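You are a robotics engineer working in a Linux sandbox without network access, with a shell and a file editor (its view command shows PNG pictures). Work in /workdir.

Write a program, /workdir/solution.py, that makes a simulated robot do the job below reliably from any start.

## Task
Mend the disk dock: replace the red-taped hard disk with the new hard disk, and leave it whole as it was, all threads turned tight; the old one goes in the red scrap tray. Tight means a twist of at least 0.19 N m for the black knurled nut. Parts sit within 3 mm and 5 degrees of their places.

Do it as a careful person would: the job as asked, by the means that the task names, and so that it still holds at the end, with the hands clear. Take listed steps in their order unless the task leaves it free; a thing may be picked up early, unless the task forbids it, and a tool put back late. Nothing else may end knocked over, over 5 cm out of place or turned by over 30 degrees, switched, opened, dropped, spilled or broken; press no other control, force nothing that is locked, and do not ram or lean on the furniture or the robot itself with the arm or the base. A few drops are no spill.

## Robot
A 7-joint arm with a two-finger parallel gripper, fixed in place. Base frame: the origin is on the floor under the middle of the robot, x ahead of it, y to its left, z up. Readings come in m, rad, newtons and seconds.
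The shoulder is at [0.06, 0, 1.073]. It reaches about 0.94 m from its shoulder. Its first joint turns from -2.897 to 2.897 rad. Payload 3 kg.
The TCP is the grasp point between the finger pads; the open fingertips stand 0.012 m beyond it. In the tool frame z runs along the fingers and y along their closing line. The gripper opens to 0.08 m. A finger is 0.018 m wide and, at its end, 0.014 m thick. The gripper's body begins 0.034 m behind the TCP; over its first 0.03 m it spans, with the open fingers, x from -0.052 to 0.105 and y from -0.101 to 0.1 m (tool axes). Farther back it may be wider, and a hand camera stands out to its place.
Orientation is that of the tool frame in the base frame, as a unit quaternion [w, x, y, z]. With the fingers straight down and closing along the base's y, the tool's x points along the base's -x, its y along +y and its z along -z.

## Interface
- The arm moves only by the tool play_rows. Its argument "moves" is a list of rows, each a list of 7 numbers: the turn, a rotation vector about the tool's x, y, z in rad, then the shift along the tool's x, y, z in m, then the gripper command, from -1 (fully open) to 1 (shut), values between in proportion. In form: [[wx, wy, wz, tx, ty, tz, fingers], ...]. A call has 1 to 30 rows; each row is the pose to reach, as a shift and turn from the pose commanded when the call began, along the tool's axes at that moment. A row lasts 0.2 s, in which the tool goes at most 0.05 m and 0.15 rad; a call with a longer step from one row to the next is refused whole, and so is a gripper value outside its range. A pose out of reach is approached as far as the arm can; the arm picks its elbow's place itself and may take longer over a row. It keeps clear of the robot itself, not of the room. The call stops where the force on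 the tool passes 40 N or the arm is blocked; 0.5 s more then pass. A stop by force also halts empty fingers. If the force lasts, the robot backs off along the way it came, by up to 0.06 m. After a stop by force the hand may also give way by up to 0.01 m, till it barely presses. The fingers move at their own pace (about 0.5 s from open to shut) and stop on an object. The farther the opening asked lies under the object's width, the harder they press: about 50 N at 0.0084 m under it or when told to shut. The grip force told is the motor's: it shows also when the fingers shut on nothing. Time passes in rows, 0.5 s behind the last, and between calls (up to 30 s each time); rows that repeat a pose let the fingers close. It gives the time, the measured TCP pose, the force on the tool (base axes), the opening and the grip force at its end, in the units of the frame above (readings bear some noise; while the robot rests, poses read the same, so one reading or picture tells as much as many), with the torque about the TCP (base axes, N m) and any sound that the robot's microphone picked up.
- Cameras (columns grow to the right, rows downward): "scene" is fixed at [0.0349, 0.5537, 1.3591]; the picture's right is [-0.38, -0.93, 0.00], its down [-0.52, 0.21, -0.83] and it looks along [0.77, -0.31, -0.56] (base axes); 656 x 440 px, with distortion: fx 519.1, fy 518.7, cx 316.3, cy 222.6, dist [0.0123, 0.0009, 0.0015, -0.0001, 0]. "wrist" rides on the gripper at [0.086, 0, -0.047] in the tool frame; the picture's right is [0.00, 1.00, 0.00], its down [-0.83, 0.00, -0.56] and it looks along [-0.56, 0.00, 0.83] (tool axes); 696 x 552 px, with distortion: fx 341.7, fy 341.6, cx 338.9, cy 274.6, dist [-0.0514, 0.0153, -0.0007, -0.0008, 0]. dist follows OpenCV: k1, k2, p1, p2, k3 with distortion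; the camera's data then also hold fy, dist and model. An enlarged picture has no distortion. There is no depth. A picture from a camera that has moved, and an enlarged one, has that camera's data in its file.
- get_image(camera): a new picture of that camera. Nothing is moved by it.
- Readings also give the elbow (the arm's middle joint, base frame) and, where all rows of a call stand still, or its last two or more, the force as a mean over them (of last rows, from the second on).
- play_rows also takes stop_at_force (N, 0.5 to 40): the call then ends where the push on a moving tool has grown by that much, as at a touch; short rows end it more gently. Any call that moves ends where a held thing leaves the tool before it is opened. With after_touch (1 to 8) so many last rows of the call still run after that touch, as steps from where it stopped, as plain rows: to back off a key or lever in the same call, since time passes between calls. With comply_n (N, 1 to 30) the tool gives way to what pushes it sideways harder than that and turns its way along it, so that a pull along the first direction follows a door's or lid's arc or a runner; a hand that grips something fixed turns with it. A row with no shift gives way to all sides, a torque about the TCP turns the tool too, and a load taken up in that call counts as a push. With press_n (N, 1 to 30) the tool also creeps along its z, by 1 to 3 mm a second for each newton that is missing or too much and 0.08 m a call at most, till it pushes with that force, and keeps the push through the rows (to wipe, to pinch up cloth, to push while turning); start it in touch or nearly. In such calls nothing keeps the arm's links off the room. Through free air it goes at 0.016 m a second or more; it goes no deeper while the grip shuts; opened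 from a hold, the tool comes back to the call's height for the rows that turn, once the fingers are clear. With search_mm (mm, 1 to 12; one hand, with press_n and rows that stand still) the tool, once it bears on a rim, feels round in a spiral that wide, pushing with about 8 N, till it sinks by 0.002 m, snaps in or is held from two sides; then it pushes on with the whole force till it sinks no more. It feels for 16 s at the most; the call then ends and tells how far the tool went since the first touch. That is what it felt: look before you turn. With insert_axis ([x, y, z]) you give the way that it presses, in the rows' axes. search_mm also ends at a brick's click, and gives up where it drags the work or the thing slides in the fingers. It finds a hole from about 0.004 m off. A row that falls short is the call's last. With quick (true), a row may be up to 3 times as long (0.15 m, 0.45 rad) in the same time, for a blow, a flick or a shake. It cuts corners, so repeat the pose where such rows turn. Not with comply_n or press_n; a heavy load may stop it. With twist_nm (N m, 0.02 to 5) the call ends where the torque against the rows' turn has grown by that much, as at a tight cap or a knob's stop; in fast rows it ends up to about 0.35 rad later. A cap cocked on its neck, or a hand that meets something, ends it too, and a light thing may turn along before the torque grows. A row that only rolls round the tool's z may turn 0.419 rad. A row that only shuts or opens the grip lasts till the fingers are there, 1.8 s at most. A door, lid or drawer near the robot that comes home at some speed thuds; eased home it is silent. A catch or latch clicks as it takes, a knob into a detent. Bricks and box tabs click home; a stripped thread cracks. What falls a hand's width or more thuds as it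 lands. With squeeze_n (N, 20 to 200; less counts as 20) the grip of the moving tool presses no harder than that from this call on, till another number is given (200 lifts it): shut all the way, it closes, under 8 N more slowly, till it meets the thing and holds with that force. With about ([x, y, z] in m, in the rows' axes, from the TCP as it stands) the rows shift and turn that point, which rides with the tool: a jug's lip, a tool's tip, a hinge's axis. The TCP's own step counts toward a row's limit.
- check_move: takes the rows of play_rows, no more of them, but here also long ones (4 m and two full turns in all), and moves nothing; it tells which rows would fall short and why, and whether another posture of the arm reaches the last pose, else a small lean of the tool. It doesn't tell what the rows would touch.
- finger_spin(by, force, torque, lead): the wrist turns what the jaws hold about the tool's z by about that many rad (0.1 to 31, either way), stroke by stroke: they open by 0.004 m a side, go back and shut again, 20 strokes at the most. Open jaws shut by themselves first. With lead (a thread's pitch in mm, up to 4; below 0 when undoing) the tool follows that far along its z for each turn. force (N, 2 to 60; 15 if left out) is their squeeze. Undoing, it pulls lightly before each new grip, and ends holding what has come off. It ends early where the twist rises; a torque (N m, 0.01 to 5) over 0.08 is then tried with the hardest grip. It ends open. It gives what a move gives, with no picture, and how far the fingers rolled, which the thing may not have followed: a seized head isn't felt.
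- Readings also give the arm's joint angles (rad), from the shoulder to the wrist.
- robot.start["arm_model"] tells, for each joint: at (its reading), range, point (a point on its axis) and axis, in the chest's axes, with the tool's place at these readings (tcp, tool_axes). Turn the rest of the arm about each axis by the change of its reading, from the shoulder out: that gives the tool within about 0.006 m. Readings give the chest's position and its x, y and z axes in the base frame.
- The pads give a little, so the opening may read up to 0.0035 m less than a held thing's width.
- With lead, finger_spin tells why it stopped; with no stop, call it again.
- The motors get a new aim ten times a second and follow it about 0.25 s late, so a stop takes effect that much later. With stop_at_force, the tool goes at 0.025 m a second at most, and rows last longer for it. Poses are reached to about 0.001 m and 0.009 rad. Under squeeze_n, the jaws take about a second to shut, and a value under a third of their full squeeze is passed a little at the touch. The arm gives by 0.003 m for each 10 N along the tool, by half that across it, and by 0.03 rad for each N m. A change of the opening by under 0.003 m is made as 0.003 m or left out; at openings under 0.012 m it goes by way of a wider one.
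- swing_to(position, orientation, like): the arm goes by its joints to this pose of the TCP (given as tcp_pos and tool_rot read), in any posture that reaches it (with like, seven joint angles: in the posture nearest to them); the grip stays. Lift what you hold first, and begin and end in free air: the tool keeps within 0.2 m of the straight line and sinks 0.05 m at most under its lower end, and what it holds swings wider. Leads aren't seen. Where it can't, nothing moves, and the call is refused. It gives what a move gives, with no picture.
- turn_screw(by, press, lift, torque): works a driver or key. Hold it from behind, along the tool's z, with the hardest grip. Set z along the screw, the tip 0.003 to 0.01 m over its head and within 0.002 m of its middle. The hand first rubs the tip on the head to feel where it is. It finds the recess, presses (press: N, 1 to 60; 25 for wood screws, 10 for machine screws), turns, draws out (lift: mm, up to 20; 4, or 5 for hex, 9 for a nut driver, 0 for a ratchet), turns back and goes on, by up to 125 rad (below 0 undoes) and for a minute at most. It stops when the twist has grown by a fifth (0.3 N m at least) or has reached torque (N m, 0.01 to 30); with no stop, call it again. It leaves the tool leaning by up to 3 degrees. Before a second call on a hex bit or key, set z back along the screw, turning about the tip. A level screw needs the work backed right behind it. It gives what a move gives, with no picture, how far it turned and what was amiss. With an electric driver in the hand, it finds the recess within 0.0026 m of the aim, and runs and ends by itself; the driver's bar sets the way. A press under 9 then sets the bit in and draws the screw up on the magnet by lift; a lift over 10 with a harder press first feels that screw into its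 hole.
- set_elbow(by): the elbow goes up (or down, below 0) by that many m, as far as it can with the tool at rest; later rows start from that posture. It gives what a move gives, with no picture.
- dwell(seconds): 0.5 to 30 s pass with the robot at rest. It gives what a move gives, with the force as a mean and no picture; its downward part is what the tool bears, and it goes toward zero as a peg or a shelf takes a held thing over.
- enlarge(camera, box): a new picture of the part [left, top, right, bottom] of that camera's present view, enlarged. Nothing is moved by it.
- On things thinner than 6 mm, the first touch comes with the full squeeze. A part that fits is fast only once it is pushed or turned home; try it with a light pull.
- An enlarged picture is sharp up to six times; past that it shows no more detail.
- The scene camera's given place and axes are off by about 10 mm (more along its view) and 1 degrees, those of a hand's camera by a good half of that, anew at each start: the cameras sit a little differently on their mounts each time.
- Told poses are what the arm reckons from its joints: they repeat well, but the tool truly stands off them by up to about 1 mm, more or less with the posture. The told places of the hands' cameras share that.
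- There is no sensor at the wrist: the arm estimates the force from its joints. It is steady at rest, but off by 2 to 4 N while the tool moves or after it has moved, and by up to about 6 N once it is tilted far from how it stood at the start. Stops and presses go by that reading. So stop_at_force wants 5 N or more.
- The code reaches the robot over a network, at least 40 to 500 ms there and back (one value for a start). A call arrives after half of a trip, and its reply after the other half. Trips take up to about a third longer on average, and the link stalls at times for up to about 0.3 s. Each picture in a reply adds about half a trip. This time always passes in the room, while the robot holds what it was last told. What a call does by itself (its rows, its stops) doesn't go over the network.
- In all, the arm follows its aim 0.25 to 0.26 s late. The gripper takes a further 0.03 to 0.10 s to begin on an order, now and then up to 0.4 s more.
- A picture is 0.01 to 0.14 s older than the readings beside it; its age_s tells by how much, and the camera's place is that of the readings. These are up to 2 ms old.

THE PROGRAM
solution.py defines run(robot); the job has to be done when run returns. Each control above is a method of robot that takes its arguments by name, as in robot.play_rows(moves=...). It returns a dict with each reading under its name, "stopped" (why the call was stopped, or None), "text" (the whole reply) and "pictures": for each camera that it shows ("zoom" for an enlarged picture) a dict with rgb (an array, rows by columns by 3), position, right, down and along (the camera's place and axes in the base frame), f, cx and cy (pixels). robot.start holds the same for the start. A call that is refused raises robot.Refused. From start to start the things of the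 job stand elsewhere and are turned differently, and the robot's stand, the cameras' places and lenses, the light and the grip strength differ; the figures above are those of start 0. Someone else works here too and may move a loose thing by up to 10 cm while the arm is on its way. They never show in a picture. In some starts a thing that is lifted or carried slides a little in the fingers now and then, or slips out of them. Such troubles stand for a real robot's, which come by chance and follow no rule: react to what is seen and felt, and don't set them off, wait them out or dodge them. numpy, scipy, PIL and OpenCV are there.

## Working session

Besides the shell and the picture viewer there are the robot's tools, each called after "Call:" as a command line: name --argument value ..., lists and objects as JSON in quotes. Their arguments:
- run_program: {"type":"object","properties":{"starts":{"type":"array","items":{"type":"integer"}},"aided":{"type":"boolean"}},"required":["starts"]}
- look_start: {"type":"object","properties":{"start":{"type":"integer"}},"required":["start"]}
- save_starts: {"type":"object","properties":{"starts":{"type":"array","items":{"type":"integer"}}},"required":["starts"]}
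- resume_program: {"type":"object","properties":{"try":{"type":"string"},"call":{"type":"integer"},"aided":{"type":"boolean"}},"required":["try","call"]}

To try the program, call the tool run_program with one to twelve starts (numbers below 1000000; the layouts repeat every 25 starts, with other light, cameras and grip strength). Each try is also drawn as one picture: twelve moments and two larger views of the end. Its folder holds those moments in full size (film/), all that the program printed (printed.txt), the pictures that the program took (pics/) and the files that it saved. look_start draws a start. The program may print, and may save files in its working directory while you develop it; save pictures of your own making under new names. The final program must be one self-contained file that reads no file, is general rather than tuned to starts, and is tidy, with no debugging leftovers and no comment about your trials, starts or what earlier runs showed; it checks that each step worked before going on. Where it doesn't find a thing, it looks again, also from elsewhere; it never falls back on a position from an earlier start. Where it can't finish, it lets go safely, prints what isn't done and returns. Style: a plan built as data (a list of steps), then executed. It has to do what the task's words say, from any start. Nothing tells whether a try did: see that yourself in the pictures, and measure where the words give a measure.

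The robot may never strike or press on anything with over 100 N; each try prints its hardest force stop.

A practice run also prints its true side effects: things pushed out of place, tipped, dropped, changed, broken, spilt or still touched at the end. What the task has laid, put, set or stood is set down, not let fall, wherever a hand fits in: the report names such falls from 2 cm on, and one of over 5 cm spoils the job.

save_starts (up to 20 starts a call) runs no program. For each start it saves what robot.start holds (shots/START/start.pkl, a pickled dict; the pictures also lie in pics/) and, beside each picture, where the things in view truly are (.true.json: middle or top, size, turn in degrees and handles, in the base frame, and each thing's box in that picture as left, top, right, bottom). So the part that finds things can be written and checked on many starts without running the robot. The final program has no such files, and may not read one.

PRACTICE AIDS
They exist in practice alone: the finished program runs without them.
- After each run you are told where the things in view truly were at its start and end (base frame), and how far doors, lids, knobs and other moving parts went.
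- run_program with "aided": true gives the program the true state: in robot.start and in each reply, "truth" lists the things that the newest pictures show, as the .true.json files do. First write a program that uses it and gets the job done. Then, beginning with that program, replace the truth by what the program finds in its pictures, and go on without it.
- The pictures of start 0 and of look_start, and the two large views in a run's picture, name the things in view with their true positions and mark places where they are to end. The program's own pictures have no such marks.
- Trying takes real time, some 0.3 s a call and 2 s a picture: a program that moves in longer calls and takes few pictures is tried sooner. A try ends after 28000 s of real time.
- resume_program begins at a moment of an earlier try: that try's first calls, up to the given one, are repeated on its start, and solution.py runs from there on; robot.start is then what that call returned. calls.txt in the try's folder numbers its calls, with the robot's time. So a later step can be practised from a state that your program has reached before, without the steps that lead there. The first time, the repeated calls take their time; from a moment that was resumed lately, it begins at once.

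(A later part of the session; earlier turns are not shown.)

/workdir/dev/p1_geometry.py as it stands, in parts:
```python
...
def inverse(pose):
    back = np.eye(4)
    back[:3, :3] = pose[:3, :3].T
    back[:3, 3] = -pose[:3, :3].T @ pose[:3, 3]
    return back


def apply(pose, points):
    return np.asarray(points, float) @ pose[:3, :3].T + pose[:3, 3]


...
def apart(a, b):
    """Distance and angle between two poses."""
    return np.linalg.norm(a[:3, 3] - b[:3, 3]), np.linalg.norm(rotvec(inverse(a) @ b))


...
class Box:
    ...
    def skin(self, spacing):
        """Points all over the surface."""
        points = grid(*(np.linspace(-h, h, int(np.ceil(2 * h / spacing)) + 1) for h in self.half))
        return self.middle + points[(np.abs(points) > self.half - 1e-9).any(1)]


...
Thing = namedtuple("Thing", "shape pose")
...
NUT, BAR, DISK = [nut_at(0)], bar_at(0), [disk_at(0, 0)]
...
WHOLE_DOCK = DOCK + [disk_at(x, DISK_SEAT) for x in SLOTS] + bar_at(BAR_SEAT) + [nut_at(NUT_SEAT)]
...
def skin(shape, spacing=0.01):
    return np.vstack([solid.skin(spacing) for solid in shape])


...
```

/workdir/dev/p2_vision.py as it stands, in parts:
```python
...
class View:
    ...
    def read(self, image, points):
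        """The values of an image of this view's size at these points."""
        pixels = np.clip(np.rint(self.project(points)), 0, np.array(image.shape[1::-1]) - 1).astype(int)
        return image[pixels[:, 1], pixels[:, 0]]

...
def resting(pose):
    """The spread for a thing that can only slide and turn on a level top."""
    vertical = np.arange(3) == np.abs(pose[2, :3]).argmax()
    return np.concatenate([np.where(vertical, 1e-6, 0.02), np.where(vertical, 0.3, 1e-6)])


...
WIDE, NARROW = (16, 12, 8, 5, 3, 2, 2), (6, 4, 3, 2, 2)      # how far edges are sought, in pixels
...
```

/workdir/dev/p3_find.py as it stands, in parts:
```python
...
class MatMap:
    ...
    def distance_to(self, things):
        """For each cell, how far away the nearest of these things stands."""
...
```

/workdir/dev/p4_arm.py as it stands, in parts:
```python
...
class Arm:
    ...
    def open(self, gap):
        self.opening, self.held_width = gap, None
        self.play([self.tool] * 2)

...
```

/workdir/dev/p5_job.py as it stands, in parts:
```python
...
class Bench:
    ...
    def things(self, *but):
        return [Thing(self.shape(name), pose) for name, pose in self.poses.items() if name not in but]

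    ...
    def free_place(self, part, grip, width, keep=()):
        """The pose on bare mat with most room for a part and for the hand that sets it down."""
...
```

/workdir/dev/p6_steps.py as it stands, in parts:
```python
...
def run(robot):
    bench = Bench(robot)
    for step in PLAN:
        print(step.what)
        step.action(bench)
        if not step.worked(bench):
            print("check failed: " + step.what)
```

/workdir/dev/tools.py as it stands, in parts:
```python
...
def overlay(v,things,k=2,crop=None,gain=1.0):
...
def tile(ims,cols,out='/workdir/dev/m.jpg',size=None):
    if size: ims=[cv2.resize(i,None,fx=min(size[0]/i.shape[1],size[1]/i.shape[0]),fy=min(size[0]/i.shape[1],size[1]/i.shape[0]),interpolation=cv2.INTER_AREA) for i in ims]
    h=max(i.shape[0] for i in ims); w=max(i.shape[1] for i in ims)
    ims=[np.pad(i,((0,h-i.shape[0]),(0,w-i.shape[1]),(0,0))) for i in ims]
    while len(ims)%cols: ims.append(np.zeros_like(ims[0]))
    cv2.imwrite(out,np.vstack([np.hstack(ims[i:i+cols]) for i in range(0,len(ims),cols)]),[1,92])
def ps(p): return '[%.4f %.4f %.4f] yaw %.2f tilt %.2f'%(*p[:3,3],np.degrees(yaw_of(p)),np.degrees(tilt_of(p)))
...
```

```bash
cd /workdir && cat dev/p6_steps.py; cat dev/tools.py; cat dev/rec*.py
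```

```text
# ---------------------------------------------------------------------------------------------
# The steps
# ---------------------------------------------------------------------------------------------

NUT_WIDTH, THREAD_PITCH_MM = 0.024, 1.0
SNUG_NM, TIGHT_NM = 0.12, (0.23, 0.29)


def dock_in(bench, view):
    """The dock's pose as one view has it while the camera is not yet calibrated, or None."""
    pose, quality = best_fit([view], WHOLE_DOCK, bench.guesses("dock", view)[:3], FREE)
    if quality >= SURE_FIT:
        bench.level = pose[2, 3]
    return pose if quality >= GOOD_FIT else None


def find_dock(bench):
    pictures = bench.robot.start["pictures"]
    hints = [guess[:3, 3] for camera in ("scene", "wrist")
             for guess in bench.guesses("dock", View(pictures[camera]))[:1]]
    ahead = bearing(bench.arm.tool[:3, 3])
    sweep = [apply(turn(z=ahead + aside), (0.72, 0, 0)) for aside in (0, 0.6, 1.2, 0.3, -0.6, -1.2)]
    for point in hints + sweep:
        bench.arm.swing(drawn_in(aimed_at(np.array([*point[:2], bench.level]), bearing(point) + np.pi, 0.45, -0.2)))
        pose = dock_in(bench, bench.overview(point))
        if pose is not None:
            return pose
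    raise Trouble("the dock is not to be seen")


def survey_dock(bench):
    """Finds the dock, calibrates the camera on it, and reads the taped disk's slot and the way the disks face."""
    dock = find_dock(bench)
    middle = apply(dock, (0, 0, 0.1))
    views, poses = [], []
    for roll, lean, distance, aside in CALIBRATION_VIEWS:
        view = bench.look_at(middle, bearing(middle) + np.pi - ROLL_MIDDLE - roll, distance, lean, aside)
        pose = dock_in(bench, view)
        if pose is not None:
            views.append(view)
            poses.append(facing_like(pose, dock))
    if len(views) < len(CALIBRATION_VIEWS) - 1:
        raise Trouble("the dock cannot be measured")
    mount, dock, _ = fit_mount(views, WHOLE_DOCK, poses)
    checks = [fit([view], WHOLE_DOCK, dock, resting(dock), NARROW) for view in views]
    if any(quality < GOOD_FIT or apart(pose, dock)[0] > 0.001 for pose, quality in checks):
        raise Trouble("the views of the dock disagree")
    bench.arm.mount, bench.level = mount, dock[2, 3]
    for quarter in (-np.pi / 2, np.pi / 2):
        if not lettered_side(views, dock) and reachable(drawn_in(pointing_down(middle, yaw_of(dock) + quarter))):
            views.append(bench.look_at(apply(dock, (0, 0, 0.05)), yaw_of(dock) + quarter, 0.25, 0.3))
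    side = lettered_side(views, dock)
    dock = dock if side < 0 else dock @ turn(z=np.pi)
    taped = taped_slots(views, dock)
    if side == 0 or len(taped) != 1:
        raise Trouble("the disks in the dock cannot be told apart")
    bench.poses["dock"], bench.slot = dock, taped[0]


def nut_grip(bench, pose):
    """The grip on the nut at this pose that looks at the dock's long side, or else straight ahead."""
    grips = [turn(z=yaw) @ NUT_GRIP for yaw in (-np.pi / 2, np.pi / 2)]
    return min(grips, key=lambda grip: abs(posture(pose @ grip)[1] + ROLL_MIDDLE))


def unscrew_nut(bench):
    arm = bench.arm
    bench.reach_for("nut", lambda: nut_grip(bench, bench.pose("nut")), 0.04, 0.025)
    bench.line_up("dock", lambda: bench.pose("nut") @ nut_grip(bench, bench.pose("nut")))
    for _ in range(4):
        stopped = arm.note(bench.robot.finger_spin(by=-31, lead=-THREAD_PITCH_MM, force=25, torque=1.0))
        if "come off" in stopped:
            arm.shut()
            bench.hold("nut", arm.tool @ shift(z=0.001) @ inverse(NUT_GRIP), NUT_WIDTH)
            return
    raise Trouble("the nut does not come off")


def remove_nut(bench):
    bench.map_mat()
    for_bar = bench.free_place("bar", BAR_GRIPS[0], 2 * BAR_HALF[1])
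    place = bench.free_place("nut", NUT_GRIP, NUT_WIDTH,
                             [Thing(BAR, for_bar), Thing(fingers(0.05), for_bar @ BAR_GRIPS[0])])
    if not bench.held:
        unscrew_nut(bench)
    bench.set_down(place)


def remove_bar(bench):
    if not bench.held:
        bench.map_mat()
        bench.take("bar", lambda: bench.best_grip("bar", BAR_GRIPS), 2 * BAR_HALF[1], 0.025)
        if not bench.lower(raised(bench.arm.tool, 0.026), 12):
            raise Trouble("the bar does not come off its pins")
    bench.set_down(bench.free_place("bar", inverse(bench.in_hand), 2 * BAR_HALF[1]))


def laying_arc(bench, yaw, lean):
    """Tool poses that stand the held disk's far end in the tray and lay it down, turning between the pads."""
    length = bench.in_hand[2, 3] + DISK_HALF[2]
    frame = bench.poses["tray"] @ turn(z=yaw) @ shift(0.047 + 0.004 * abs(np.sin(yaw)), 0, TRAY_FLOOR)
    slopes = np.linspace(np.pi / 2 - lean, 0.19, 12)
    return [frame @ pointing_down(apply(turn(y=slope), (-length, 0, DISK_HALF[0])), 0, -lean) for slope in slopes]


def laying_way(bench):
    """The direction over the tray and the lean with which the hand has most room to lay the disk down."""
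    points, merits = bench.hand_points(FULLY_OPEN, loaded=False), {}
    for quarter, askew, lean in grid(range(4), (0, -0.2, 0.2), (0.85, 0.7, 0.55, 0.4)):
        arc = laying_arc(bench, quarter * np.pi / 2 + askew, lean)
        poses = [raised(arc[0], 0.1), raised(arc[0], 0.05), arc[0], arc[6], arc[-1], backed_off(arc[-1])]
        if (quarter % 2 or not askew) and all(reachable(pose) for pose in poses):
            room = bench.room(np.vstack([apply(pose, points) for pose in poses]), "tray")
            if room > 0.005:
                merits[quarter * np.pi / 2 + askew, lean] = (min(room, 0.02) + 0.02 * lean + 0.004 * (quarter % 2)
                                                             - 0.02 * abs(askew) - 0.001 * abs(posture(arc[0])[1]))
    if not merits:
        raise Trouble("the hand has no room at the scrap tray")
    return max(merits, key=merits.get)


def backed_off(tool):
    return raised(tool @ shift(z=-0.015), 0.02)


def scrap_old_disk(bench):
    arm = bench.arm
    if not bench.held:
        bench.take("old disk", lambda: bench.best_grip("old disk", EDGE_GRIPS), 2 * DISK_HALF[1], 0.03)
        if not bench.lower(raised(arm.tool, 0.05), 35):
            raise Trouble("the old disk does not come out")
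    tray = bench.poses["tray"][:3, 3]
    if not bench.spot("tray", bench.look_at(tray, bearing(tray) + np.pi, 0.33, aside=0.14)):
        bench.search("tray")
    bench.approach("tray", lambda: raised(laying_arc(bench, *laying_way(bench))[0], 0.06))
    arc = laying_arc(bench, *laying_way(bench))
    if not bench.lower(raised(arc[0], 0.004), 8, 0.008):
        raise Trouble("something is in the way over the scrap tray")
    arm.play(arc, squeeze_n=20, stop_at_force=20)
    bench.let_go("tray")
    arm.move(backed_off(arm.tool))


def lies_in_tray(bench):
    """Looks whether the old disk lies flat on the scrap tray's floor."""
    tray = bench.poses["tray"]
    view = bench.look_at(tray[:3, 3], bearing(tray[:3, 3]) + np.pi, 0.27, -0.3)
    flat = [tray @ upright(0, 0, TRAY_FLOOR + DISK_HALF[0], yaw) @ turn(y=np.pi / 2)
            for yaw in (np.pi / 2, 0, np.pi / 2 - 0.2, np.pi / 2 + 0.2)]
    return best_fit([view], DISK, flat, resting(flat[0]), bench.things("tray"))[1] >= GOOD_FIT


def face_grip(bench):
    """The most upright grip on the new disk's faces that suits both its present place and the dock."""
    for grip in FACE_GRIPS:
        here, there = bench.pose("new disk") @ grip, bench.seat("new disk") @ grip
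        dock = Thing(bench.shape("dock", without="new disk"), bench.poses["dock"])
        if (all(reachable(pose) and posture(pose)[0] < STRETCH - 0.002
                for pose in (here, raised(here, 0.04), there, raised(there, 0.11)))
                and clearance(apply(here, skin(HAND)), bench.things("new disk")) > 0.002
                and clearance(apply(there, skin(HAND + fingers(0.02), 0.004)), [dock]) > 0.001):
            return grip
    raise Trouble("the new disk is out of reach")


def survey_holder(bench):
    """Looks at both faces of the new disk, to learn which has the green board."""
    for _ in range(3):
        middle = apply(bench.poses["holder"], (0, 0, 0.05))
        near_end = min((yaw_of(bench.poses["holder"]) + quarter for quarter in (-np.pi / 2, np.pi / 2)),
                       key=lambda heading: np.cos(heading - bearing(middle)))
        views = [bench.look_at(middle, near_end + swing, 0.22, 0.2) for swing in (0.7, -0.7)]
        pose, quality = bench.refit("holder", views, bench.poses["holder"])
        side = board_side(views, raised(pose, HOLDER_SEAT), bench.things("holder") + [Thing(FULL_HOLDER, pose)])
        if quality >= GOOD_FIT and side:
            bench.poses["holder"] = pose if side > 0 else pose @ turn(z=np.pi)
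            return
        bench.search("holder")
    raise Trouble("the new disk's sides cannot be told apart")


def mate(bench, gap, tip, depth):
    """Lines the held part up, by gap over its seat, and lowers it till it is less than depth over it."""
    part = bench.held

    def over_seat(height):
        return raised(bench.seat(part), height) @ inverse(bench.in_hand)

    bench.approach("dock", lambda: bench.aloft(over_seat(gap)) @ shift(y=0.05 if part == "bar" else 0))
    for _ in range(4):
        bench.travel(over_seat(gap))
        bench.line_up("dock", lambda: over_seat(gap), apply(bench.in_hand, (0, 0, -tip)))
        if bench.lower(over_seat(0), 10, depth):
            return
    raise Trouble(f"the {part} does not go into its place")


def fit_new_disk(bench):
    arm = bench.arm
    if not bench.held:
        survey_holder(bench)
        bench.take("new disk", lambda: face_grip(bench), 2 * DISK_HALF[0], 0.035)
        arm.move(raised(arm.tool, 0.035), 0.01)
    arm.sounds = ""
    mate(bench, 0.046, DISK_HALF[2], 0.005)
    for force in (20, 30, 36):
        if "snap" not in arm.sounds:
            arm.feel(raised(arm.tool, -0.02), force, 0.002)
    bench.disk_home = "snap" in arm.sounds
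    bench.let_go("dock", 0.005)


def refit_bar(bench):
    if not bench.held:
        grip = min(BAR_GRIPS, key=lambda grip: max(abs(posture(pose @ grip)[1])
                                                   for pose in (bench.pose("bar"), bench.seat("bar"))))
        bench.take("bar", lambda: grip, 2 * BAR_HALF[1], 0.05)
    mate(bench, 0.025, BAR_HALF[2], 0.002)
    bench.let_go("dock")


def refit_nut(bench):
    arm = bench.arm
    if not bench.held:
        bench.take("nut", lambda: NUT_GRIP, NUT_WIDTH, 0.03)

    def over_stud(height):
        tool = bench.seat("nut") @ nut_grip(bench, bench.seat("nut"))
        return raised(tool, height + bench.in_hand[2, 3] - NUT_GRIP[2, 3])

    bench.approach("dock", lambda: bench.aloft(over_stud(0.02)))
    bench.travel(over_stud(0.012))
    bench.line_up("dock", lambda: over_stud(0.012))
    arm.feel(over_stud(0.0), 6, 0.001)
    bench.held, bench.where["nut"], arm.held_width = None, "dock", None

    def spin(by, torque):
        return "twist" in arm.note(bench.robot.finger_spin(by=by, lead=THREAD_PITCH_MM, torque=torque))

    if not any(spin(25, SNUG_NM) for _ in range(4)):
        raise Trouble("the nut does not run down its thread")
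    bench.nut_tight = any([spin(1.5, torque) for torque in TIGHT_NM])
    arm.open(0.04)


Step = namedtuple("Step", "what action worked")

PLAN = [
    Step("find the dock and its red-taped disk", survey_dock, lambda bench: bench.slot is not None),
    Step("unscrew the nut and set it aside", remove_nut, lambda bench: bench.where["nut"] == "mat"),
    Step("lift off the bar and set it aside", remove_bar, lambda bench: bench.where["bar"] == "mat"),
    Step("lay the red-taped disk in the scrap tray", scrap_old_disk, lies_in_tray),
    Step("push the new disk home in the free slot", fit_new_disk,
         lambda bench: bench.is_seated("new disk") and bench.disk_home),
    Step("put the bar back on its pins", refit_bar, lambda bench: bench.is_seated("bar")),
    Step("screw the nut on tight", refit_nut, lambda bench: bench.is_seated("nut") and bench.nut_tight),
]


def run(robot):
    bench = Bench(robot)
    for step in PLAN:
        print(step.what)
        step.action(bench)
        if not step.worked(bench):
            print("check failed: " + step.what)
import json,glob,sys,pickle
import numpy as np, cv2
np.set_printoptions(precision=4,suppress=True,linewidth=170)
for _f in sorted(glob.glob('/workdir/dev/p[0-9]_*.py')): exec(compile(open(_f).read(),_f,'exec'))
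def loadpic(f):
    d=json.load(open(f.replace('.png','.json'))); d['rgb']=cv2.imread(f)[:,:,::-1]; return d
def loadview(f,mount=np.eye(4),gap=0.08):
    v=View(loadpic(f),mount); v.tool=v.told@inverse(CAMERA); v.in_front=[Thing(fingers(gap),v.tool)]; return v
def overlay(v,things,k=2,crop=None,gain=1.0):
    im=cv2.resize(np.clip(v.rgb[:,:,::-1]*gain,0,255).astype(np.uint8),None,fx=k,fy=k,interpolation=cv2.INTER_CUBIC); allp=[]
    for shape,pose in things:
        pts,px,n=v.outline(shape,pose)
        if not len(px): continue
        o,w=v.edge_offsets(px,n,2); allp.append(px)
        for p,oo,ww in zip(px,o,w):
            cv2.circle(im,tuple(int(round(x*16)) for x in (p+0.5)*k-0.5),20,(0,255,0) if abs(oo)<1.2 and ww>0.1 else (255,0,255),-1,cv2.LINE_AA,4)
    if crop=='auto' and allp:
        p=np.vstack(allp); crop=[*np.maximum(p.min(0)-20,0),*(p.max(0)+20)]
    if crop is not None and crop!='auto': im=im[int(crop[1]*k):int(crop[3]*k),int(crop[0]*k):int(crop[2]*k)]
    return im
def tile(ims,cols,out='/workdir/dev/m.jpg',size=None):
    if size: ims=[cv2.resize(i,None,fx=min(size[0]/i.shape[1],size[1]/i.shape[0]),fy=min(size[0]/i.shape[1],size[1]/i.shape[0]),interpolation=cv2.INTER_AREA) for i in ims]
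    h=max(i.shape[0] for i in ims); w=max(i.shape[1] for i in ims)
    ims=[np.pad(i,((0,h-i.shape[0]),(0,w-i.shape[1]),(0,0))) for i in ims]
    while len(ims)%cols: ims.append(np.zeros_like(ims[0]))
    cv2.imwrite(out,np.vstack([np.hstack(ims[i:i+cols]) for i in range(0,len(ims),cols)]),[1,92])
def ps(p): return '[%.4f %.4f %.4f] yaw %.2f tilt %.2f'%(*p[:3,3],np.degrees(yaw_of(p)),np.degrees(tilt_of(p)))
exec(open('/workdir/dev/recorder.py').read())
import builtins; pr=builtins.print


# ======== development only ========
import pickle as _pk, time as _time, traceback as _tb, os as _os, glob as _glob
RESUME = None
def _ps(p): return '[%.4f %.4f %.4f] y%.1f t%.1f'%(*p[:3,3],np.degrees(yaw_of(p)),np.degrees(tilt_of(p)))
class _End(BaseException): pass
class _Rec:
    def __init__(s, robot, old=None, upto=10**9):
        s.r=robot; s.Refused=robot.Refused if robot else RuntimeError; s.log=[]; s.lines=[]; s.old=[]; s.n=0; s.seen={}; s.pic=''
        if old:
            s.old=_pk.load(open(old+'/rec.pkl','rb'))[:upto+1]
            own=sorted(_glob.glob(old+'/pics/*.png'),key=lambda f:int(_os.path.basename(f).split('_')[0]))
            allp=[p for e in _pk.load(open(old+'/rec.pkl','rb')) for p in e[2].get('pictures',{}).values() if 'file' not in p]
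            own=own[len(own)-len(allp):]
            for e in s.old:
                for p in e[2].get('pictures',{}).values():
                    if 'file' not in p: p['file']=own.pop(0)
        s.start=s._call('start',{})
    def say(s,*a): s.lines.append(' '.join(str(x) for x in a))
    def _call(s,name,kw):
        if s.n<len(s.old):
            n0,k0,r=s.old[s.n]
            if n0!=name: s.say('DIVERGED',s.n,n0,name); raise _End()
            r=dict(r); r['pictures']={c:dict(p,rgb=cv2.imread(p['file'])[:,:,::-1]) for c,p in r.get('pictures',{}).items()}
        elif s.r is None: raise _End()
        else:
            try: r=s.r.start if name=='start' else getattr(s.r,name)(**kw)
            except s.Refused as e: r={'refused':str(e)}
        s.log.append((name,kw,dict(r,pictures={c:{k:v for k,v in p.items() if k!='rgb'} for c,p in r.get('pictures',{}).items()})))
        k={a:(b if a!='moves' else len(b)) for a,b in kw.items()}
        if 'refused' in r: s.say(s.n,name,k,'REFUSED',r['refused']); s.n+=1; raise s.Refused(r['refused'])
        if 'tcp_pos' in r: s.say(s.n,name[:6],str(k).replace("'",""),'t',r['time_s'],r['tcp_pos'],'F',r['ft_force'],'g',r['finger_gap'],'q7',r['joint angles'][6],('STOP '+r['stopped'].replace('stopped in row ','').split('the force on the tool changed')[0][:110]) if r['stopped'] else '',('HEARD '+str(r['heard'])) if 'heard' in r else '',r.get('fingers rolled',''))
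        else: s.say(s.n,name,*[p.get('file','') for p in r.get('pictures',{}).values()])
        if r.get('truth') and name!='play_rows':
            for t in r['truth']:
                key=(t['name'],str(t.get('centre')),t['yaw'],t.get('tilt'))
                if 'centre' in t and key not in s.seen and any(w in t['name'] for w in ('disk','nut','bar','scrap')): s.seen[key]=1; s.say('      TRUE',*key)
        s.n+=1
        return {k:v for k,v in r.items() if k!='truth'}
    def __getattr__(s,name): return lambda **kw: s._call(name,kw)
_run=run
def run(robot, old=None, upto=10**9):
    global print, fit, fit_mount, board_side
    if RESUME and robot: old,upto=RESUME
    rec=_Rec(robot,old,upto); import builtins
    def print(*a): rec.say('##',*a); builtins.print(*a) if robot and a[0] not in [s.what for s in PLAN] else None
    if not hasattr(Bench,'_o'): Bench._o=(Bench.spot,Bench.measure_hold,fit,fit_mount,board_side,Bench.__init__)
    o_spot,o_hold,o_fit,o_mount,o_side,o_init=Bench._o; Q=[]
    def fit(*a,**k):
        r=o_fit(*a,**k); Q.append(round(float(r[1]),2))
        if _tb.extract_stack(limit=2)[0].name=='is_seated': rec.say('   seated',Q[-1],np.round((inverse(a[2])@r[0])[:3,3]*1000,1))
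        if _tb.extract_stack(limit=3)[0].name=='lies_in_tray': rec.say('   intray',Q[-1])
        return r
    def fit_mount(*a):
        r=o_mount(*a); rec.say('   mount',np.round(r[0][:3,3]*1000,1),np.round(rotvec(r[0])*1000,1),_ps(r[1]),round(r[2],2)); return r
    def board_side(*a):
        r=o_side(*a); rec.say('   side',r); return r
    def spot(b,name,view,*a,**k):
        Q.clear(); r=o_spot(b,name,view,*a,**k); rec.view=view; rec.say('   spot',name,r,Q[:8],_ps(b.poses[name]) if r and name in b.poses else ''); return r
    def hold(b,view):
        Q.clear(); r=o_hold(b,view); rec.say('   hold',b.held,len(Q),Q[0],max(Q),np.round(b.in_hand[:3,3]*1000,1),np.round(b.in_hand[:3,2],3)); return r
    def init(b,r): rec.bench=b; o_init(b,r)
    Bench.spot,Bench.measure_hold,Bench.__init__=spot,hold,init
    t0=_time.process_time()
    try: _run(rec)
    except _End: rec.say('END OF RECORD')
    except Exception as e: rec.say(*[f'{f.name}:{f.lineno}' for f in _tb.extract_tb(e.__traceback__)]); print('CRASH',repr(e))
    rec.say('cpu',_time.process_time()-t0)
    if robot:
        _pk.dump(rec.log,open('rec.pkl','wb')); open('log.txt','w').write('\n'.join(rec.lines)+'\n')
    return rec
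```

```bash
cd /workdir && head -c 2500 runs/014_start8/log.txt; echo; echo; head -c 1500 runs/014_start12/log.txt; echo; cat dev/lg
```

```text
0 start {} t 0.0 [-0.17, 0.3735, 1.1459] F [-0.1, -0.1, -0.1] g 0.0801 q7 1.703   
      TRUE disk dock [0.209, 0.671, 0.807] 34.0 0
      TRUE blue hold-down bar [0.209, 0.671, 0.861] 34.0 0
      TRUE hard disk [0.154, 0.635, 0.804] 34.0 0
      TRUE hard disk [0.439, 0.699, 0.796] -36.0 0
      TRUE hard disk [0.232, 0.687, 0.804] 34.0 0
      TRUE hard disk [0.263, 0.708, 0.804] 34.0 0
      TRUE black knurled nut [0.209, 0.671, 0.876] 34.0 0
      TRUE red-taped hard disk [0.185, 0.656, 0.804] 34.0 0
## find the dock and its red-taped disk
1 swing_to {'position': [0.1695265777449746, 0.5855969135421486, 1.091681818931215], 'orientation': [-0.07689384954791811, -0.634590188322151, 0.7663736567796924, -0.06367139845394729], 'like': [1.383215718344052, 0.2, 0.0, 1.8, 0.0, 1.1, 5.551115123125783e-16]} REFUSED it found no way there; nothing moved
2 play_r {moves: 12} t 3.5 [-0.0645, 0.4393, 1.1289] F [-0.2, -0.7, 0.0] g 0.0801 q7 0.511   
3 set_el {by: 0.15} t 4.4 [-0.0647, 0.4392, 1.129] F [-0.2, -0.3, -0.4] g 0.0801 q7 0.515   
4 play_r {moves: 8} t 5.9 [-0.0242, 0.465, 1.1225] F [-0.6, -0.3, -0.5] g 0.0801 q7 0.257   
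5 set_el {by: 0.15} t 6.8 [-0.0247, 0.4648, 1.1226] F [-0.7, -0.3, -0.5] g 0.0801 q7 0.258   
      TRUE red scrap tray [-0.013, 0.676, 0.755] 0.0 0
6 play_r {moves: 7} t 7.7 [-0.0231, 0.4653, 1.1224] F [-0.9, -0.8, 0.1] g 0.0801 q7 0.257   
7 set_el {by: 0.15} t 8.6 [-0.0231, 0.4653, 1.1224] F [-0.8, -0.8, 0.1] g 0.0801 q7 0.257   
8 play_r {moves: 7} t 9.4 [-0.0218, 0.4659, 1.1227] F [-1.2, -0.4, -0.7] g 0.0801 q7 0.246   
9 set_el {by: 0.15} t 10.4 [-0.0219, 0.4659, 1.1227] F [-1.1, -0.4, -0.7] g 0.0801 q7 0.246   
10 play_r {moves: 7} t 11.2 [-0.0216, 0.4669, 1.1226] F [-1.0, -0.6, -0.6] g 0.0801 q7 0.246   
11 set_el {by: 0.15} t 12.1 [-0.0217, 0.4669, 1.1227] F [-1.2, -0.6, -0.6] g 0.0801 q7 0.246   
run:1392 run:1324 survey_dock:1093 find_dock:1085 overview:863 look_at:859 travel:848 move:741
## CRASH Trouble('the arm does not reach where it should')
cpu 0.5654468859999999


0 start {} t 0.0 [-0.1347, 0.3654, 1.1462] F [0.0, 0.0, 0.0] g 0.0799 q7 1.566   
      TRUE disk dock [0.197, 0.747, 0.807] 32.0 0
      TRUE blue hold-down bar [0.197, 0.747, 0.861] 32.0 0
      TRUE hard disk [0.142, 0.711, 0.804] 32.0 0
      TRUE hard disk [0.432, 0.795, 0.796] -31.0 0
      TRUE hard disk [0.221, 0.762, 0.804] 32.0 0
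      TRUE hard disk [0.253, 0.782, 0.804] 32.0 0
      TRUE black knurled nut [0.197, 0.747, 0.876] 32.0 0
      TRUE red-taped hard disk [0.174, 0.732, 0.804] 32.0 0
## find the dock and its red-taped disk
1 swing_to {'position': [0.18103362626191136, 0.6560665376902489, 1.0919076204633757], 'orientation': [-0.07676633880112368, -0.6361218362214158, 0.7651028025062483, -0.06382507584367038], 'like': [1.387216164787259, 0.2, 0.0, 1.8, 0.0, 1.1, 1.1102230246251565e-16]} REFUSED it found no way there; nothing moved
2 play_r {moves: 13} t 3.7 [-0.0269, 0.4644, 1.1276] F [0.7, -1.0, -0.2] g 0.0799 q7 0.38   
3 set_el {by: 0.15} t 4.7 [-0.0268, 0.4644, 1.1276] F [0.5, -1.1, 0.0] g 0.0799 q7 0.38   
4 play_r {moves: 9} t 5.7 [-0.0261, 0.4648, 1.1276] F [-0.5, -1.4, 0.0] g 0.0799 q7 0.38   
5 set_el {by: 0.15} t 6.7 [-0.0262, 0.4648, 1.1276] F [-0.7, -1.4, -0.1] g 0.0799 q7 0.38   
6 play_r {moves: 9} t 7.5 [-0.0262, 0.4648, 1.1276] F [-0.6, -1.4, 0.0] g 0.0799 q7 0.38   
7 set_el {by: 0.15} t 8.5 [-0.0261, 0.4648, 1.1276] F [-0.6, -1.3, 0.0] g 0.0799 q7 0.38   
8 play_r {moves: 9} t 9.3 [-0.0262, 0.4648, 1.1276] F [-0.6, -1.4, 0.0] g 0.0799 q7 0
#!/bin/bash
# lg run [n last lines]
grep -v '^[0-9]* get_image' /workdir/runs/$1*/log.txt | sed 's/play_r {moves: /p/; s/stop_at_force/sf/' | cut -c1-${3:-170} | tail -n ${2:-30}
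```

```bash
cd /workdir && dev/lg 014_start20 32 220; echo; dev/lg 014_start21 8 200; grep -h -E "seated|intray|finger" runs/014_start{7,13,17,19}/log.txt | cut -c1-260
```

```text
   hold nut 1 0.74 0.74 [-0.4 -0.   3.7] [-0.002 -0.    -1.   ]
45 p1} t 226.7 [-0.0483, 0.6052, 0.7637] F [0.9, -0.3, 0.9] g 0.025 q7 0.478   
46 p3, sf: 6} t 228.2 [-0.0481, 0.6046, 0.7523] F [0.0, 0.4, 1.8] g 0.025 q7 0.485 STOP 3:   
47 p2} t 229.4 [-0.048, 0.6046, 0.7523] F [0.5, -0.3, 1.6] g 0.0371 q7 0.485   
48 p3} t 230.6 [-0.0473, 0.6035, 0.8313] F [0.0, 0.7, -0.1] g 0.0371 q7 0.435   
      TRUE black knurled nut [-0.048, 0.604, 0.749] 176.0 0
   spot nut True [0.94] [-0.0468 0.6041 0.7485] y-90.2 t0.0
## lift off the bar and set it aside
50 p3} t 232.0 [-0.0474, 0.6039, 0.9166] F [-0.4, -0.4, 0.1] g 0.0371 q7 0.368   
51 p12} t 235.1 [0.3215, 0.5772, 1.0616] F [0.1, 0.5, 1.0] g 0.0371 q7 -0.806   
53 p14} t 238.8 [0.0542, 0.6459, 1.0649] F [1.2, 1.1, 0.5] g 0.0371 q7 1.014   
   spot dock True [0.94] [0.2033 0.6754 0.7395] y15.0 t0.0
   spot tray True [0.74, 0.47, 0.46] [-0.0074 0.7260 0.7395] y178.2 t0.0
   spot holder True [0.89] [0.4365 0.7137 0.7395] y165.7 t0.0
   spot nut True [0.92] [-0.0459 0.6037 0.7485] y-85.2 t0.0
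55 p2} t 240.2 [0.0543, 0.6459, 1.0647] F [1.0, 0.7, 0.6] g 0.0441 q7 1.011   
56 p20} t 244.8 [0.1876, 0.6731, 0.9296] F [0.0, 0.0, 2.5] g 0.0441 q7 -1.503   
57 p2} t 245.8 [0.2017, 0.6759, 0.9166] F [-1.0, -0.5, -0.2] g 0.0441 q7 -1.745   
   spot dock True [0.95] [0.2030 0.6753 0.7395] y15.0 t0.0
59 p1} t 246.8 [0.2016, 0.6765, 0.8931] F [0.1, -0.8, 1.3] g 0.0441 q7 -1.731   
   spot dock True [0.97] [0.2024 0.6755 0.7395] y15.0 t0.0
61 p1} t 247.9 [0.2018, 0.6762, 0.893] F [1.1, -0.4, 0.7] g 0.0441 q7 -1.738   
   spot dock True [0.96] [0.2025 0.6756 0.7395] y15.1 t0.0
63 p5, sf: 8} t 249.7 [0.2015, 0.6759, 0.8679] F [0.8, -0.5, 1.8] g 0.0441 q7 -1.726   
64 p3, squeeze_n: 200} t 251.1 [0.2015, 0.6759, 0.8679] F [0.3, -1.1, 3.1] g 0.0277 q7 -1.726   
65 p6, sf: 12} t 252.9 [0.2015, 0.6759, 0.8942] F [-0.8, -2.0, -2.2] g 0.0277 q7 -1.738   
66 p1} t 254.3 [0.2014, 0.6757, 0.9177] F [-0.1, 0.8, -0.7] g 0.0277 q7 -1.751   
67 p12} t 257.4 [0.1722, 0.7463, 0.9189] F [0.3, 0.2, -0.3] g 0.0277 q7 -0.183   
68 p4} t 258.8 [0.1712, 0.7519, 0.8412] F [0.5, 1.5, 0.2] g 0.0281 q7 -0.166 STOP 4: the force on the tool passed its limit at 48 N (the readings are from after the stop); the commanded pose i  
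run:1392 run:1324 remove_bar:1155 set_down:1050 travel:848 move:735
## CRASH Trouble('the arm was stopped in row 4: the force on the tool passed its limit at 48 N (the readings are from after the stop); the commanded pose is now the measured one')
cpu 7.035646493000001

12 p12} t 16.7 [0.2557, 0.6482, 0.9533] F [0.7, 0.2, 0.1] g 0.08 q7 0.035   
14 p20} t 21.8 [0.2712, 0.6561, 0.9511] F [-0.2, -0.8, 1.2] g 0.08 q7 -2.299   
15 p2} t 22.8 [0.2719, 0.6565, 0.9506] F [-0.1, -0.4, -0.2] g 0.08 q7 -2.414   
17 p9} t 25.6 [0.2751, 0.6266, 0.9503] F [0.8, 0.4, 0.4] g 0.08 q7 -1.3   
   mount [-2.5 -1.1 -8. ] [-9.1 -6.6 -0.3] [0.2584 0.6369 0.7406] y-164.3 t0.0 0.75
run:1392 run:1324 survey_dock:1107
## CRASH Trouble('the views of the dock disagree')
cpu 3.928595227
30 finger {by: -31, lead: -1.0, force: 25, torque: 1.0} t 106.8 [0.1898, 0.77, 0.8821] F [0.7, -0.7, 0.8] g 0.0395 q7 -3.253   -16.232
31 finger {by: -31, lead: -1.0, force: 25, torque: 1.0} t 181.3 [0.1898, 0.7698, 0.8846] F [-0.2, 0.1, 0.1] g 0.0384 q7 -3.259   -15.708
32 finger {by: -31, lead: -1.0, force: 25, torque: 1.0} t 211.7 [0.1904, 0.7696, 0.8909] F [-0.1, 0.1, -1.9] g 0.0243 q7 -3.255 STOP it has come off its thread and is still held  -6.283
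   intray 1.0
   intray 0.26
   intray 0.97
   intray 0.97
   seated 0.96 [-0.1  0.2  0.1]
   seated 0.9 [-0.1  0.1  0. ]
197 finger {by: 25, lead: 1.0, torque: 0.12} t 474.6 [0.1898, 0.7699, 0.8816] F [-0.8, 0.7, 0.8] g 0.0384 q7 1.766   17.279
198 finger {by: 25, lead: 1.0, torque: 0.12} t 535.4 [0.1908, 0.7708, 0.8808] F [-0.1, -0.8, 1.1] g 0.0388 q7 1.773   15.708
199 finger {by: 25, lead: 1.0, torque: 0.12} t 569.9 [0.1905, 0.7694, 0.8799] F [0.5, -0.4, 0.6] g 0.0376 q7 -0.918 STOP the twist at the wrist rose to the torque asked for  4.363
200 finger {by: 1.5, lead: 1.0, torque: 0.23} t 581.8 [0.1903, 0.7693, 0.8797] F [0.6, -0.4, 0.5] g 0.0376 q7 -0.716 STOP the twist at the wrist rose to the torque asked for  0.035
201 finger {by: 1.5, lead: 1.0, torque: 0.29} t 593.3 [0.1906, 0.7689, 0.8794] F [0.6, -0.2, 1.6] g 0.0376 q7 -0.651 STOP the twist at the wrist rose to the torque asked for  0.017
   seated 0.92 [ 0.3 -0.6  0.2]
34 finger {by: -31, lead: -1.0, force: 25, torque: 1.0} t 118.3 [0.3309, 0.6747, 0.8831] F [0.5, -0.3, 0.6] g 0.0385 q7 -3.246   -16.232
35 finger {by: -31, lead: -1.0, force: 25, torque: 1.0} t 191.7 [0.331, 0.6746, 0.8859] F [0.0, -0.1, -2.0] g 0.0385 q7 -3.417   -15.882
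36 finger {by: -31, lead: -1.0, force: 25, torque: 1.0} t 222.4 [0.3305, 0.6749, 0.8914] F [-1.0, -1.0, -1.9] g 0.0244 q7 -3.424 STOP it has come off its thread and is still held  -6.283
   intray 0.36
   intray 0.93
   intray 0.25
   intray 0.3
   seated 0.94 [-0.1  0.2 -0.1]
   seated 1.0 [ 0.1  0.1 -0.2]
196 finger {by: 25, lead: 1.0, torque: 0.12} t 528.0 [0.3312, 0.6742, 0.8846] F [-0.6, 0.1, -1.0] g 0.0377 q7 1.969   17.628
197 finger {by: 25, lead: 1.0, torque: 0.12} t 594.2 [0.3312, 0.674, 0.8824] F [0.3, -0.4, -1.8] g 0.0377 q7 1.998   15.708
198 finger {by: 25, lead: 1.0, torque: 0.12} t 629.9 [0.3312, 0.6739, 0.8817] F [-0.1, -0.6, -1.1] g 0.0377 q7 -0.93 STOP the twist at the wrist rose to the torque asked for  3.665
199 finger {by: 1.5, lead: 1.0, torque: 0.23} t 642.8 [0.3314, 0.6735, 0.8817] F [0.3, 0.1, -1.6] g 0.0377 q7 -0.707 STOP the twist at the wrist rose to the torque asked for  0.035
200 finger {by: 1.5, lead: 1.0, torque: 0.29} t 655.3 [0.3318, 0.6732, 0.8816] F [-1.0, -1.1, -1.6] g 0.0377 q7 -0.639 STOP the twist at the wrist rose to the torque asked for  0.035
   seated 1.0 [-0.4  0.5 -0.8]
34 finger {by: -31, lead: -1.0, force: 25, torque: 1.0} t 111.2 [0.291, 0.6859, 0.8835] F [3.1, 1.3, -2.5] g 0.0384 q7 -3.375   -16.057
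35 finger {by: -31, lead: -1.0, force: 25, torque: 1.0} t 184.5 [0.2905, 0.685, 0.8857] F [1.7, -0.4, -0.5] g 0.0384 q7 -3.374   -15.708
36 finger {by: -31, lead: -1.0, force: 25, torque: 1.0} t 215.3 [0.2911, 0.6844, 0.8928] F [-0.2, -1.1, 0.5] g 0.0244 q7 -3.382 STOP it has come off its thread and is still held  -6.283
   intray 0.18
   intray 0.93
   intray 0.32
   intray 0.25
   seated 1.0 [-0.   0.1  0.1]
   seated 0.98 [-0.2 -0.   0. ]
195 finger {by: 25, lead: 1.0, torque: 0.12} t 491.4 [0.2908, 0.6852, 0.8837] F [1.3, 1.2, -1.2] g 0.0384 q7 2.018   17.977
196 finger {by: 25, lead: 1.0, torque: 0.12} t 558.1 [0.2905, 0.6854, 0.8821] F [0.2, 2.3, -0.5] g 0.0389 q7 2.025   15.708
197 finger {by: 25, lead: 1.0, torque: 0.12} t 592.4 [0.291, 0.685, 0.8816] F [2.1, -1.8, -0.6] g 0.0374 q7 -0.942 STOP the twist at the wrist rose to the torque asked for  3.648
198 finger {by: 1.5, lead: 1.0, torque: 0.23} t 606.7 [0.2912, 0.6845, 0.8815] F [1.9, 0.0, -0.5] g 0.0383 q7 -0.862 STOP the twist at the wrist rose to the torque asked for  0.559
199 finger {by: 1.5, lead: 1.0, torque: 0.29} t 624.7 [0.2906, 0.6859, 0.8815] F [0.9, -1.1, -1.1] g 0.0388 q7 -0.246 STOP the twist at the wrist rose to the torque asked for  1.187
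   seated 1.0 [-0.2  0.1 -0.6]
36 finger {by: -31, lead: -1.0, force: 25, torque: 1.0} t 111.1 [0.6785, 0.089, 0.8819] F [0.0, -0.3, 0.0] g 0.0384 q7 -3.531   -16.232
37 finger {by: -31, lead: -1.0, force: 25, torque: 1.0} t 184.8 [0.6782, 0.0885, 0.8853] F [-0.5, -0.7, 0.2] g 0.0384 q7 -3.517   -15.708
38 finger {by: -31, lead: -1.0, force: 25, torque: 1.0} t 215.7 [0.6779, 0.0887, 0.891] F [-2.2, 0.7, 1.0] g 0.0243 q7 -3.533 STOP it has come off its thread and is still held  -6.283
   intray 0.79
   intray 0.21
   intray 0.77
   intray 0.79
   seated 1.0 [-0.1  0.1 -0. ]
   seated 0.98 [-0.6 -0.1 -0. ]
207 finger {by: 25, lead: 1.0, torque: 0.12} t 485.7 [0.6785, 0.089, 0.8827] F [0.1, -0.1, 0.7] g 0.0366 q7 2.077   18.151
208 finger {by: 25, lead: 1.0, torque: 0.12} t 549.9 [0.678, 0.0883, 0.8801] F [0.4, -0.3, -0.6] g 0.0378 q7 2.073   15.708
209 finger {by: 25, lead: 1.0, torque: 0.12} t 583.9 [0.6783, 0.0884, 0.8794] F [-0.3, -0.3, 0.4] g 0.0375 q7 -1.283 STOP the twist at the wrist rose to the torque asked for  3.63
210 finger {by: 1.5, lead: 1.0, torque: 0.23} t 597.3 [0.6778, 0.088, 0.8794] F [-0.5, 0.5, -1.2] g 0.0387 q7 -0.817 STOP the twist at the wrist rose to the torque asked for  0.297
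211 finger {by: 1.5, lead: 1.0, torque: 0.29} t 609.1 [0.678, 0.0885, 0.8793] F [-0.9, 2.2, 0.8] g 0.0378 q7 -0.674 STOP the twist at the wrist rose to the torque asked for  0.017
   seated 1.0 [ 0.  -0.1 -0.4]
```

```bash
cd /workdir && cat > /tmp/a.py <<'E'
exec(open('/workdir/dev/tools.py').read())
rec=run(None,'/workdir/runs/014_start20',65)
b=rec.bench; m=b.mat
im=np.zeros((241,241,3),np.uint8); im[m.whole]=(60,60,60); im[m.bare]=(0,140,0); im[m.strange]=(0,0,255); im[m.distance_to(b.things())<=0]=(255,100,0)
p=b.free_place('bar',inverse(b.in_hand),0.028); pr(ps(p), 'dist to things', m.read(m.distance_to(b.things()),apply(p,skin(BAR[:1]))).min())
im[m.distance_to([Thing(BAR,p)])<=0]=(255,255,255)
im=cv2.resize(im,None,fx=2.2,fy=2.2,interpolation=0)
V=[]
of=fit_mount
rec=run(None,'/workdir/runs/014_start21')
import traceback
o=Bench._o
def fm(views,shape,poses):
    r=o[3](views,shape,poses); V.extend([views,poses,r]); return r
Bench._o=o[:3]+(fm,)+o[4:]
rec=run(None,'/workdir/runs/014_start21')
views,poses,r=V
for v,p in zip(views,poses):
    q=o[2]([v],WHOLE_DOCK,r[1],resting(r[1]),NARROW); pr(ps(p),'|',ps(q[0]),round(q[1],2),np.round(apart(q[0],r[1])[0]*1000,2))
tile([im]+[overlay(v,[Thing(WHOLE_DOCK,r[1])],crop='auto') for v in views],4,size=(480,400))
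E
python3 /tmp/a.py
```

```text
[0.1733 0.7454 0.7455] yaw -80.00 tilt 0.00 dist to things 0.0
[0.2546 0.6415 0.7342] yaw -164.08 tilt 0.67 | [0.2584 0.6365 0.7406] yaw -164.16 tilt 0.00 0.92 0.38
[0.2547 0.6437 0.7354] yaw -163.94 tilt 0.36 | [0.2572 0.6370 0.7406] yaw -164.14 tilt 0.00 0.96 1.18
[0.2552 0.6411 0.7322] yaw -164.07 tilt 0.63 | [0.2583 0.6367 0.7406] yaw -164.23 tilt 0.00 0.96 0.17
[0.2622 0.6415 0.7334] yaw -163.93 tilt 0.56 | [0.2584 0.6368 0.7406] yaw -164.23 tilt 0.00 0.89 0.05
[0.2545 0.6395 0.7329] yaw -164.25 tilt 0.52 | [0.2586 0.6370 0.7406] yaw -164.33 tilt 0.00 0.95 0.2
[0.2591 0.6316 0.7336] yaw -164.21 tilt 0.61 | [0.2584 0.6369 0.7406] yaw -164.41 tilt 0.00 0.95 0.04
[0.2536 0.6346 0.7336] yaw -163.92 tilt 0.46 | [0.2586 0.6368 0.7406] yaw -164.16 tilt 0.00 0.97 0.17
```

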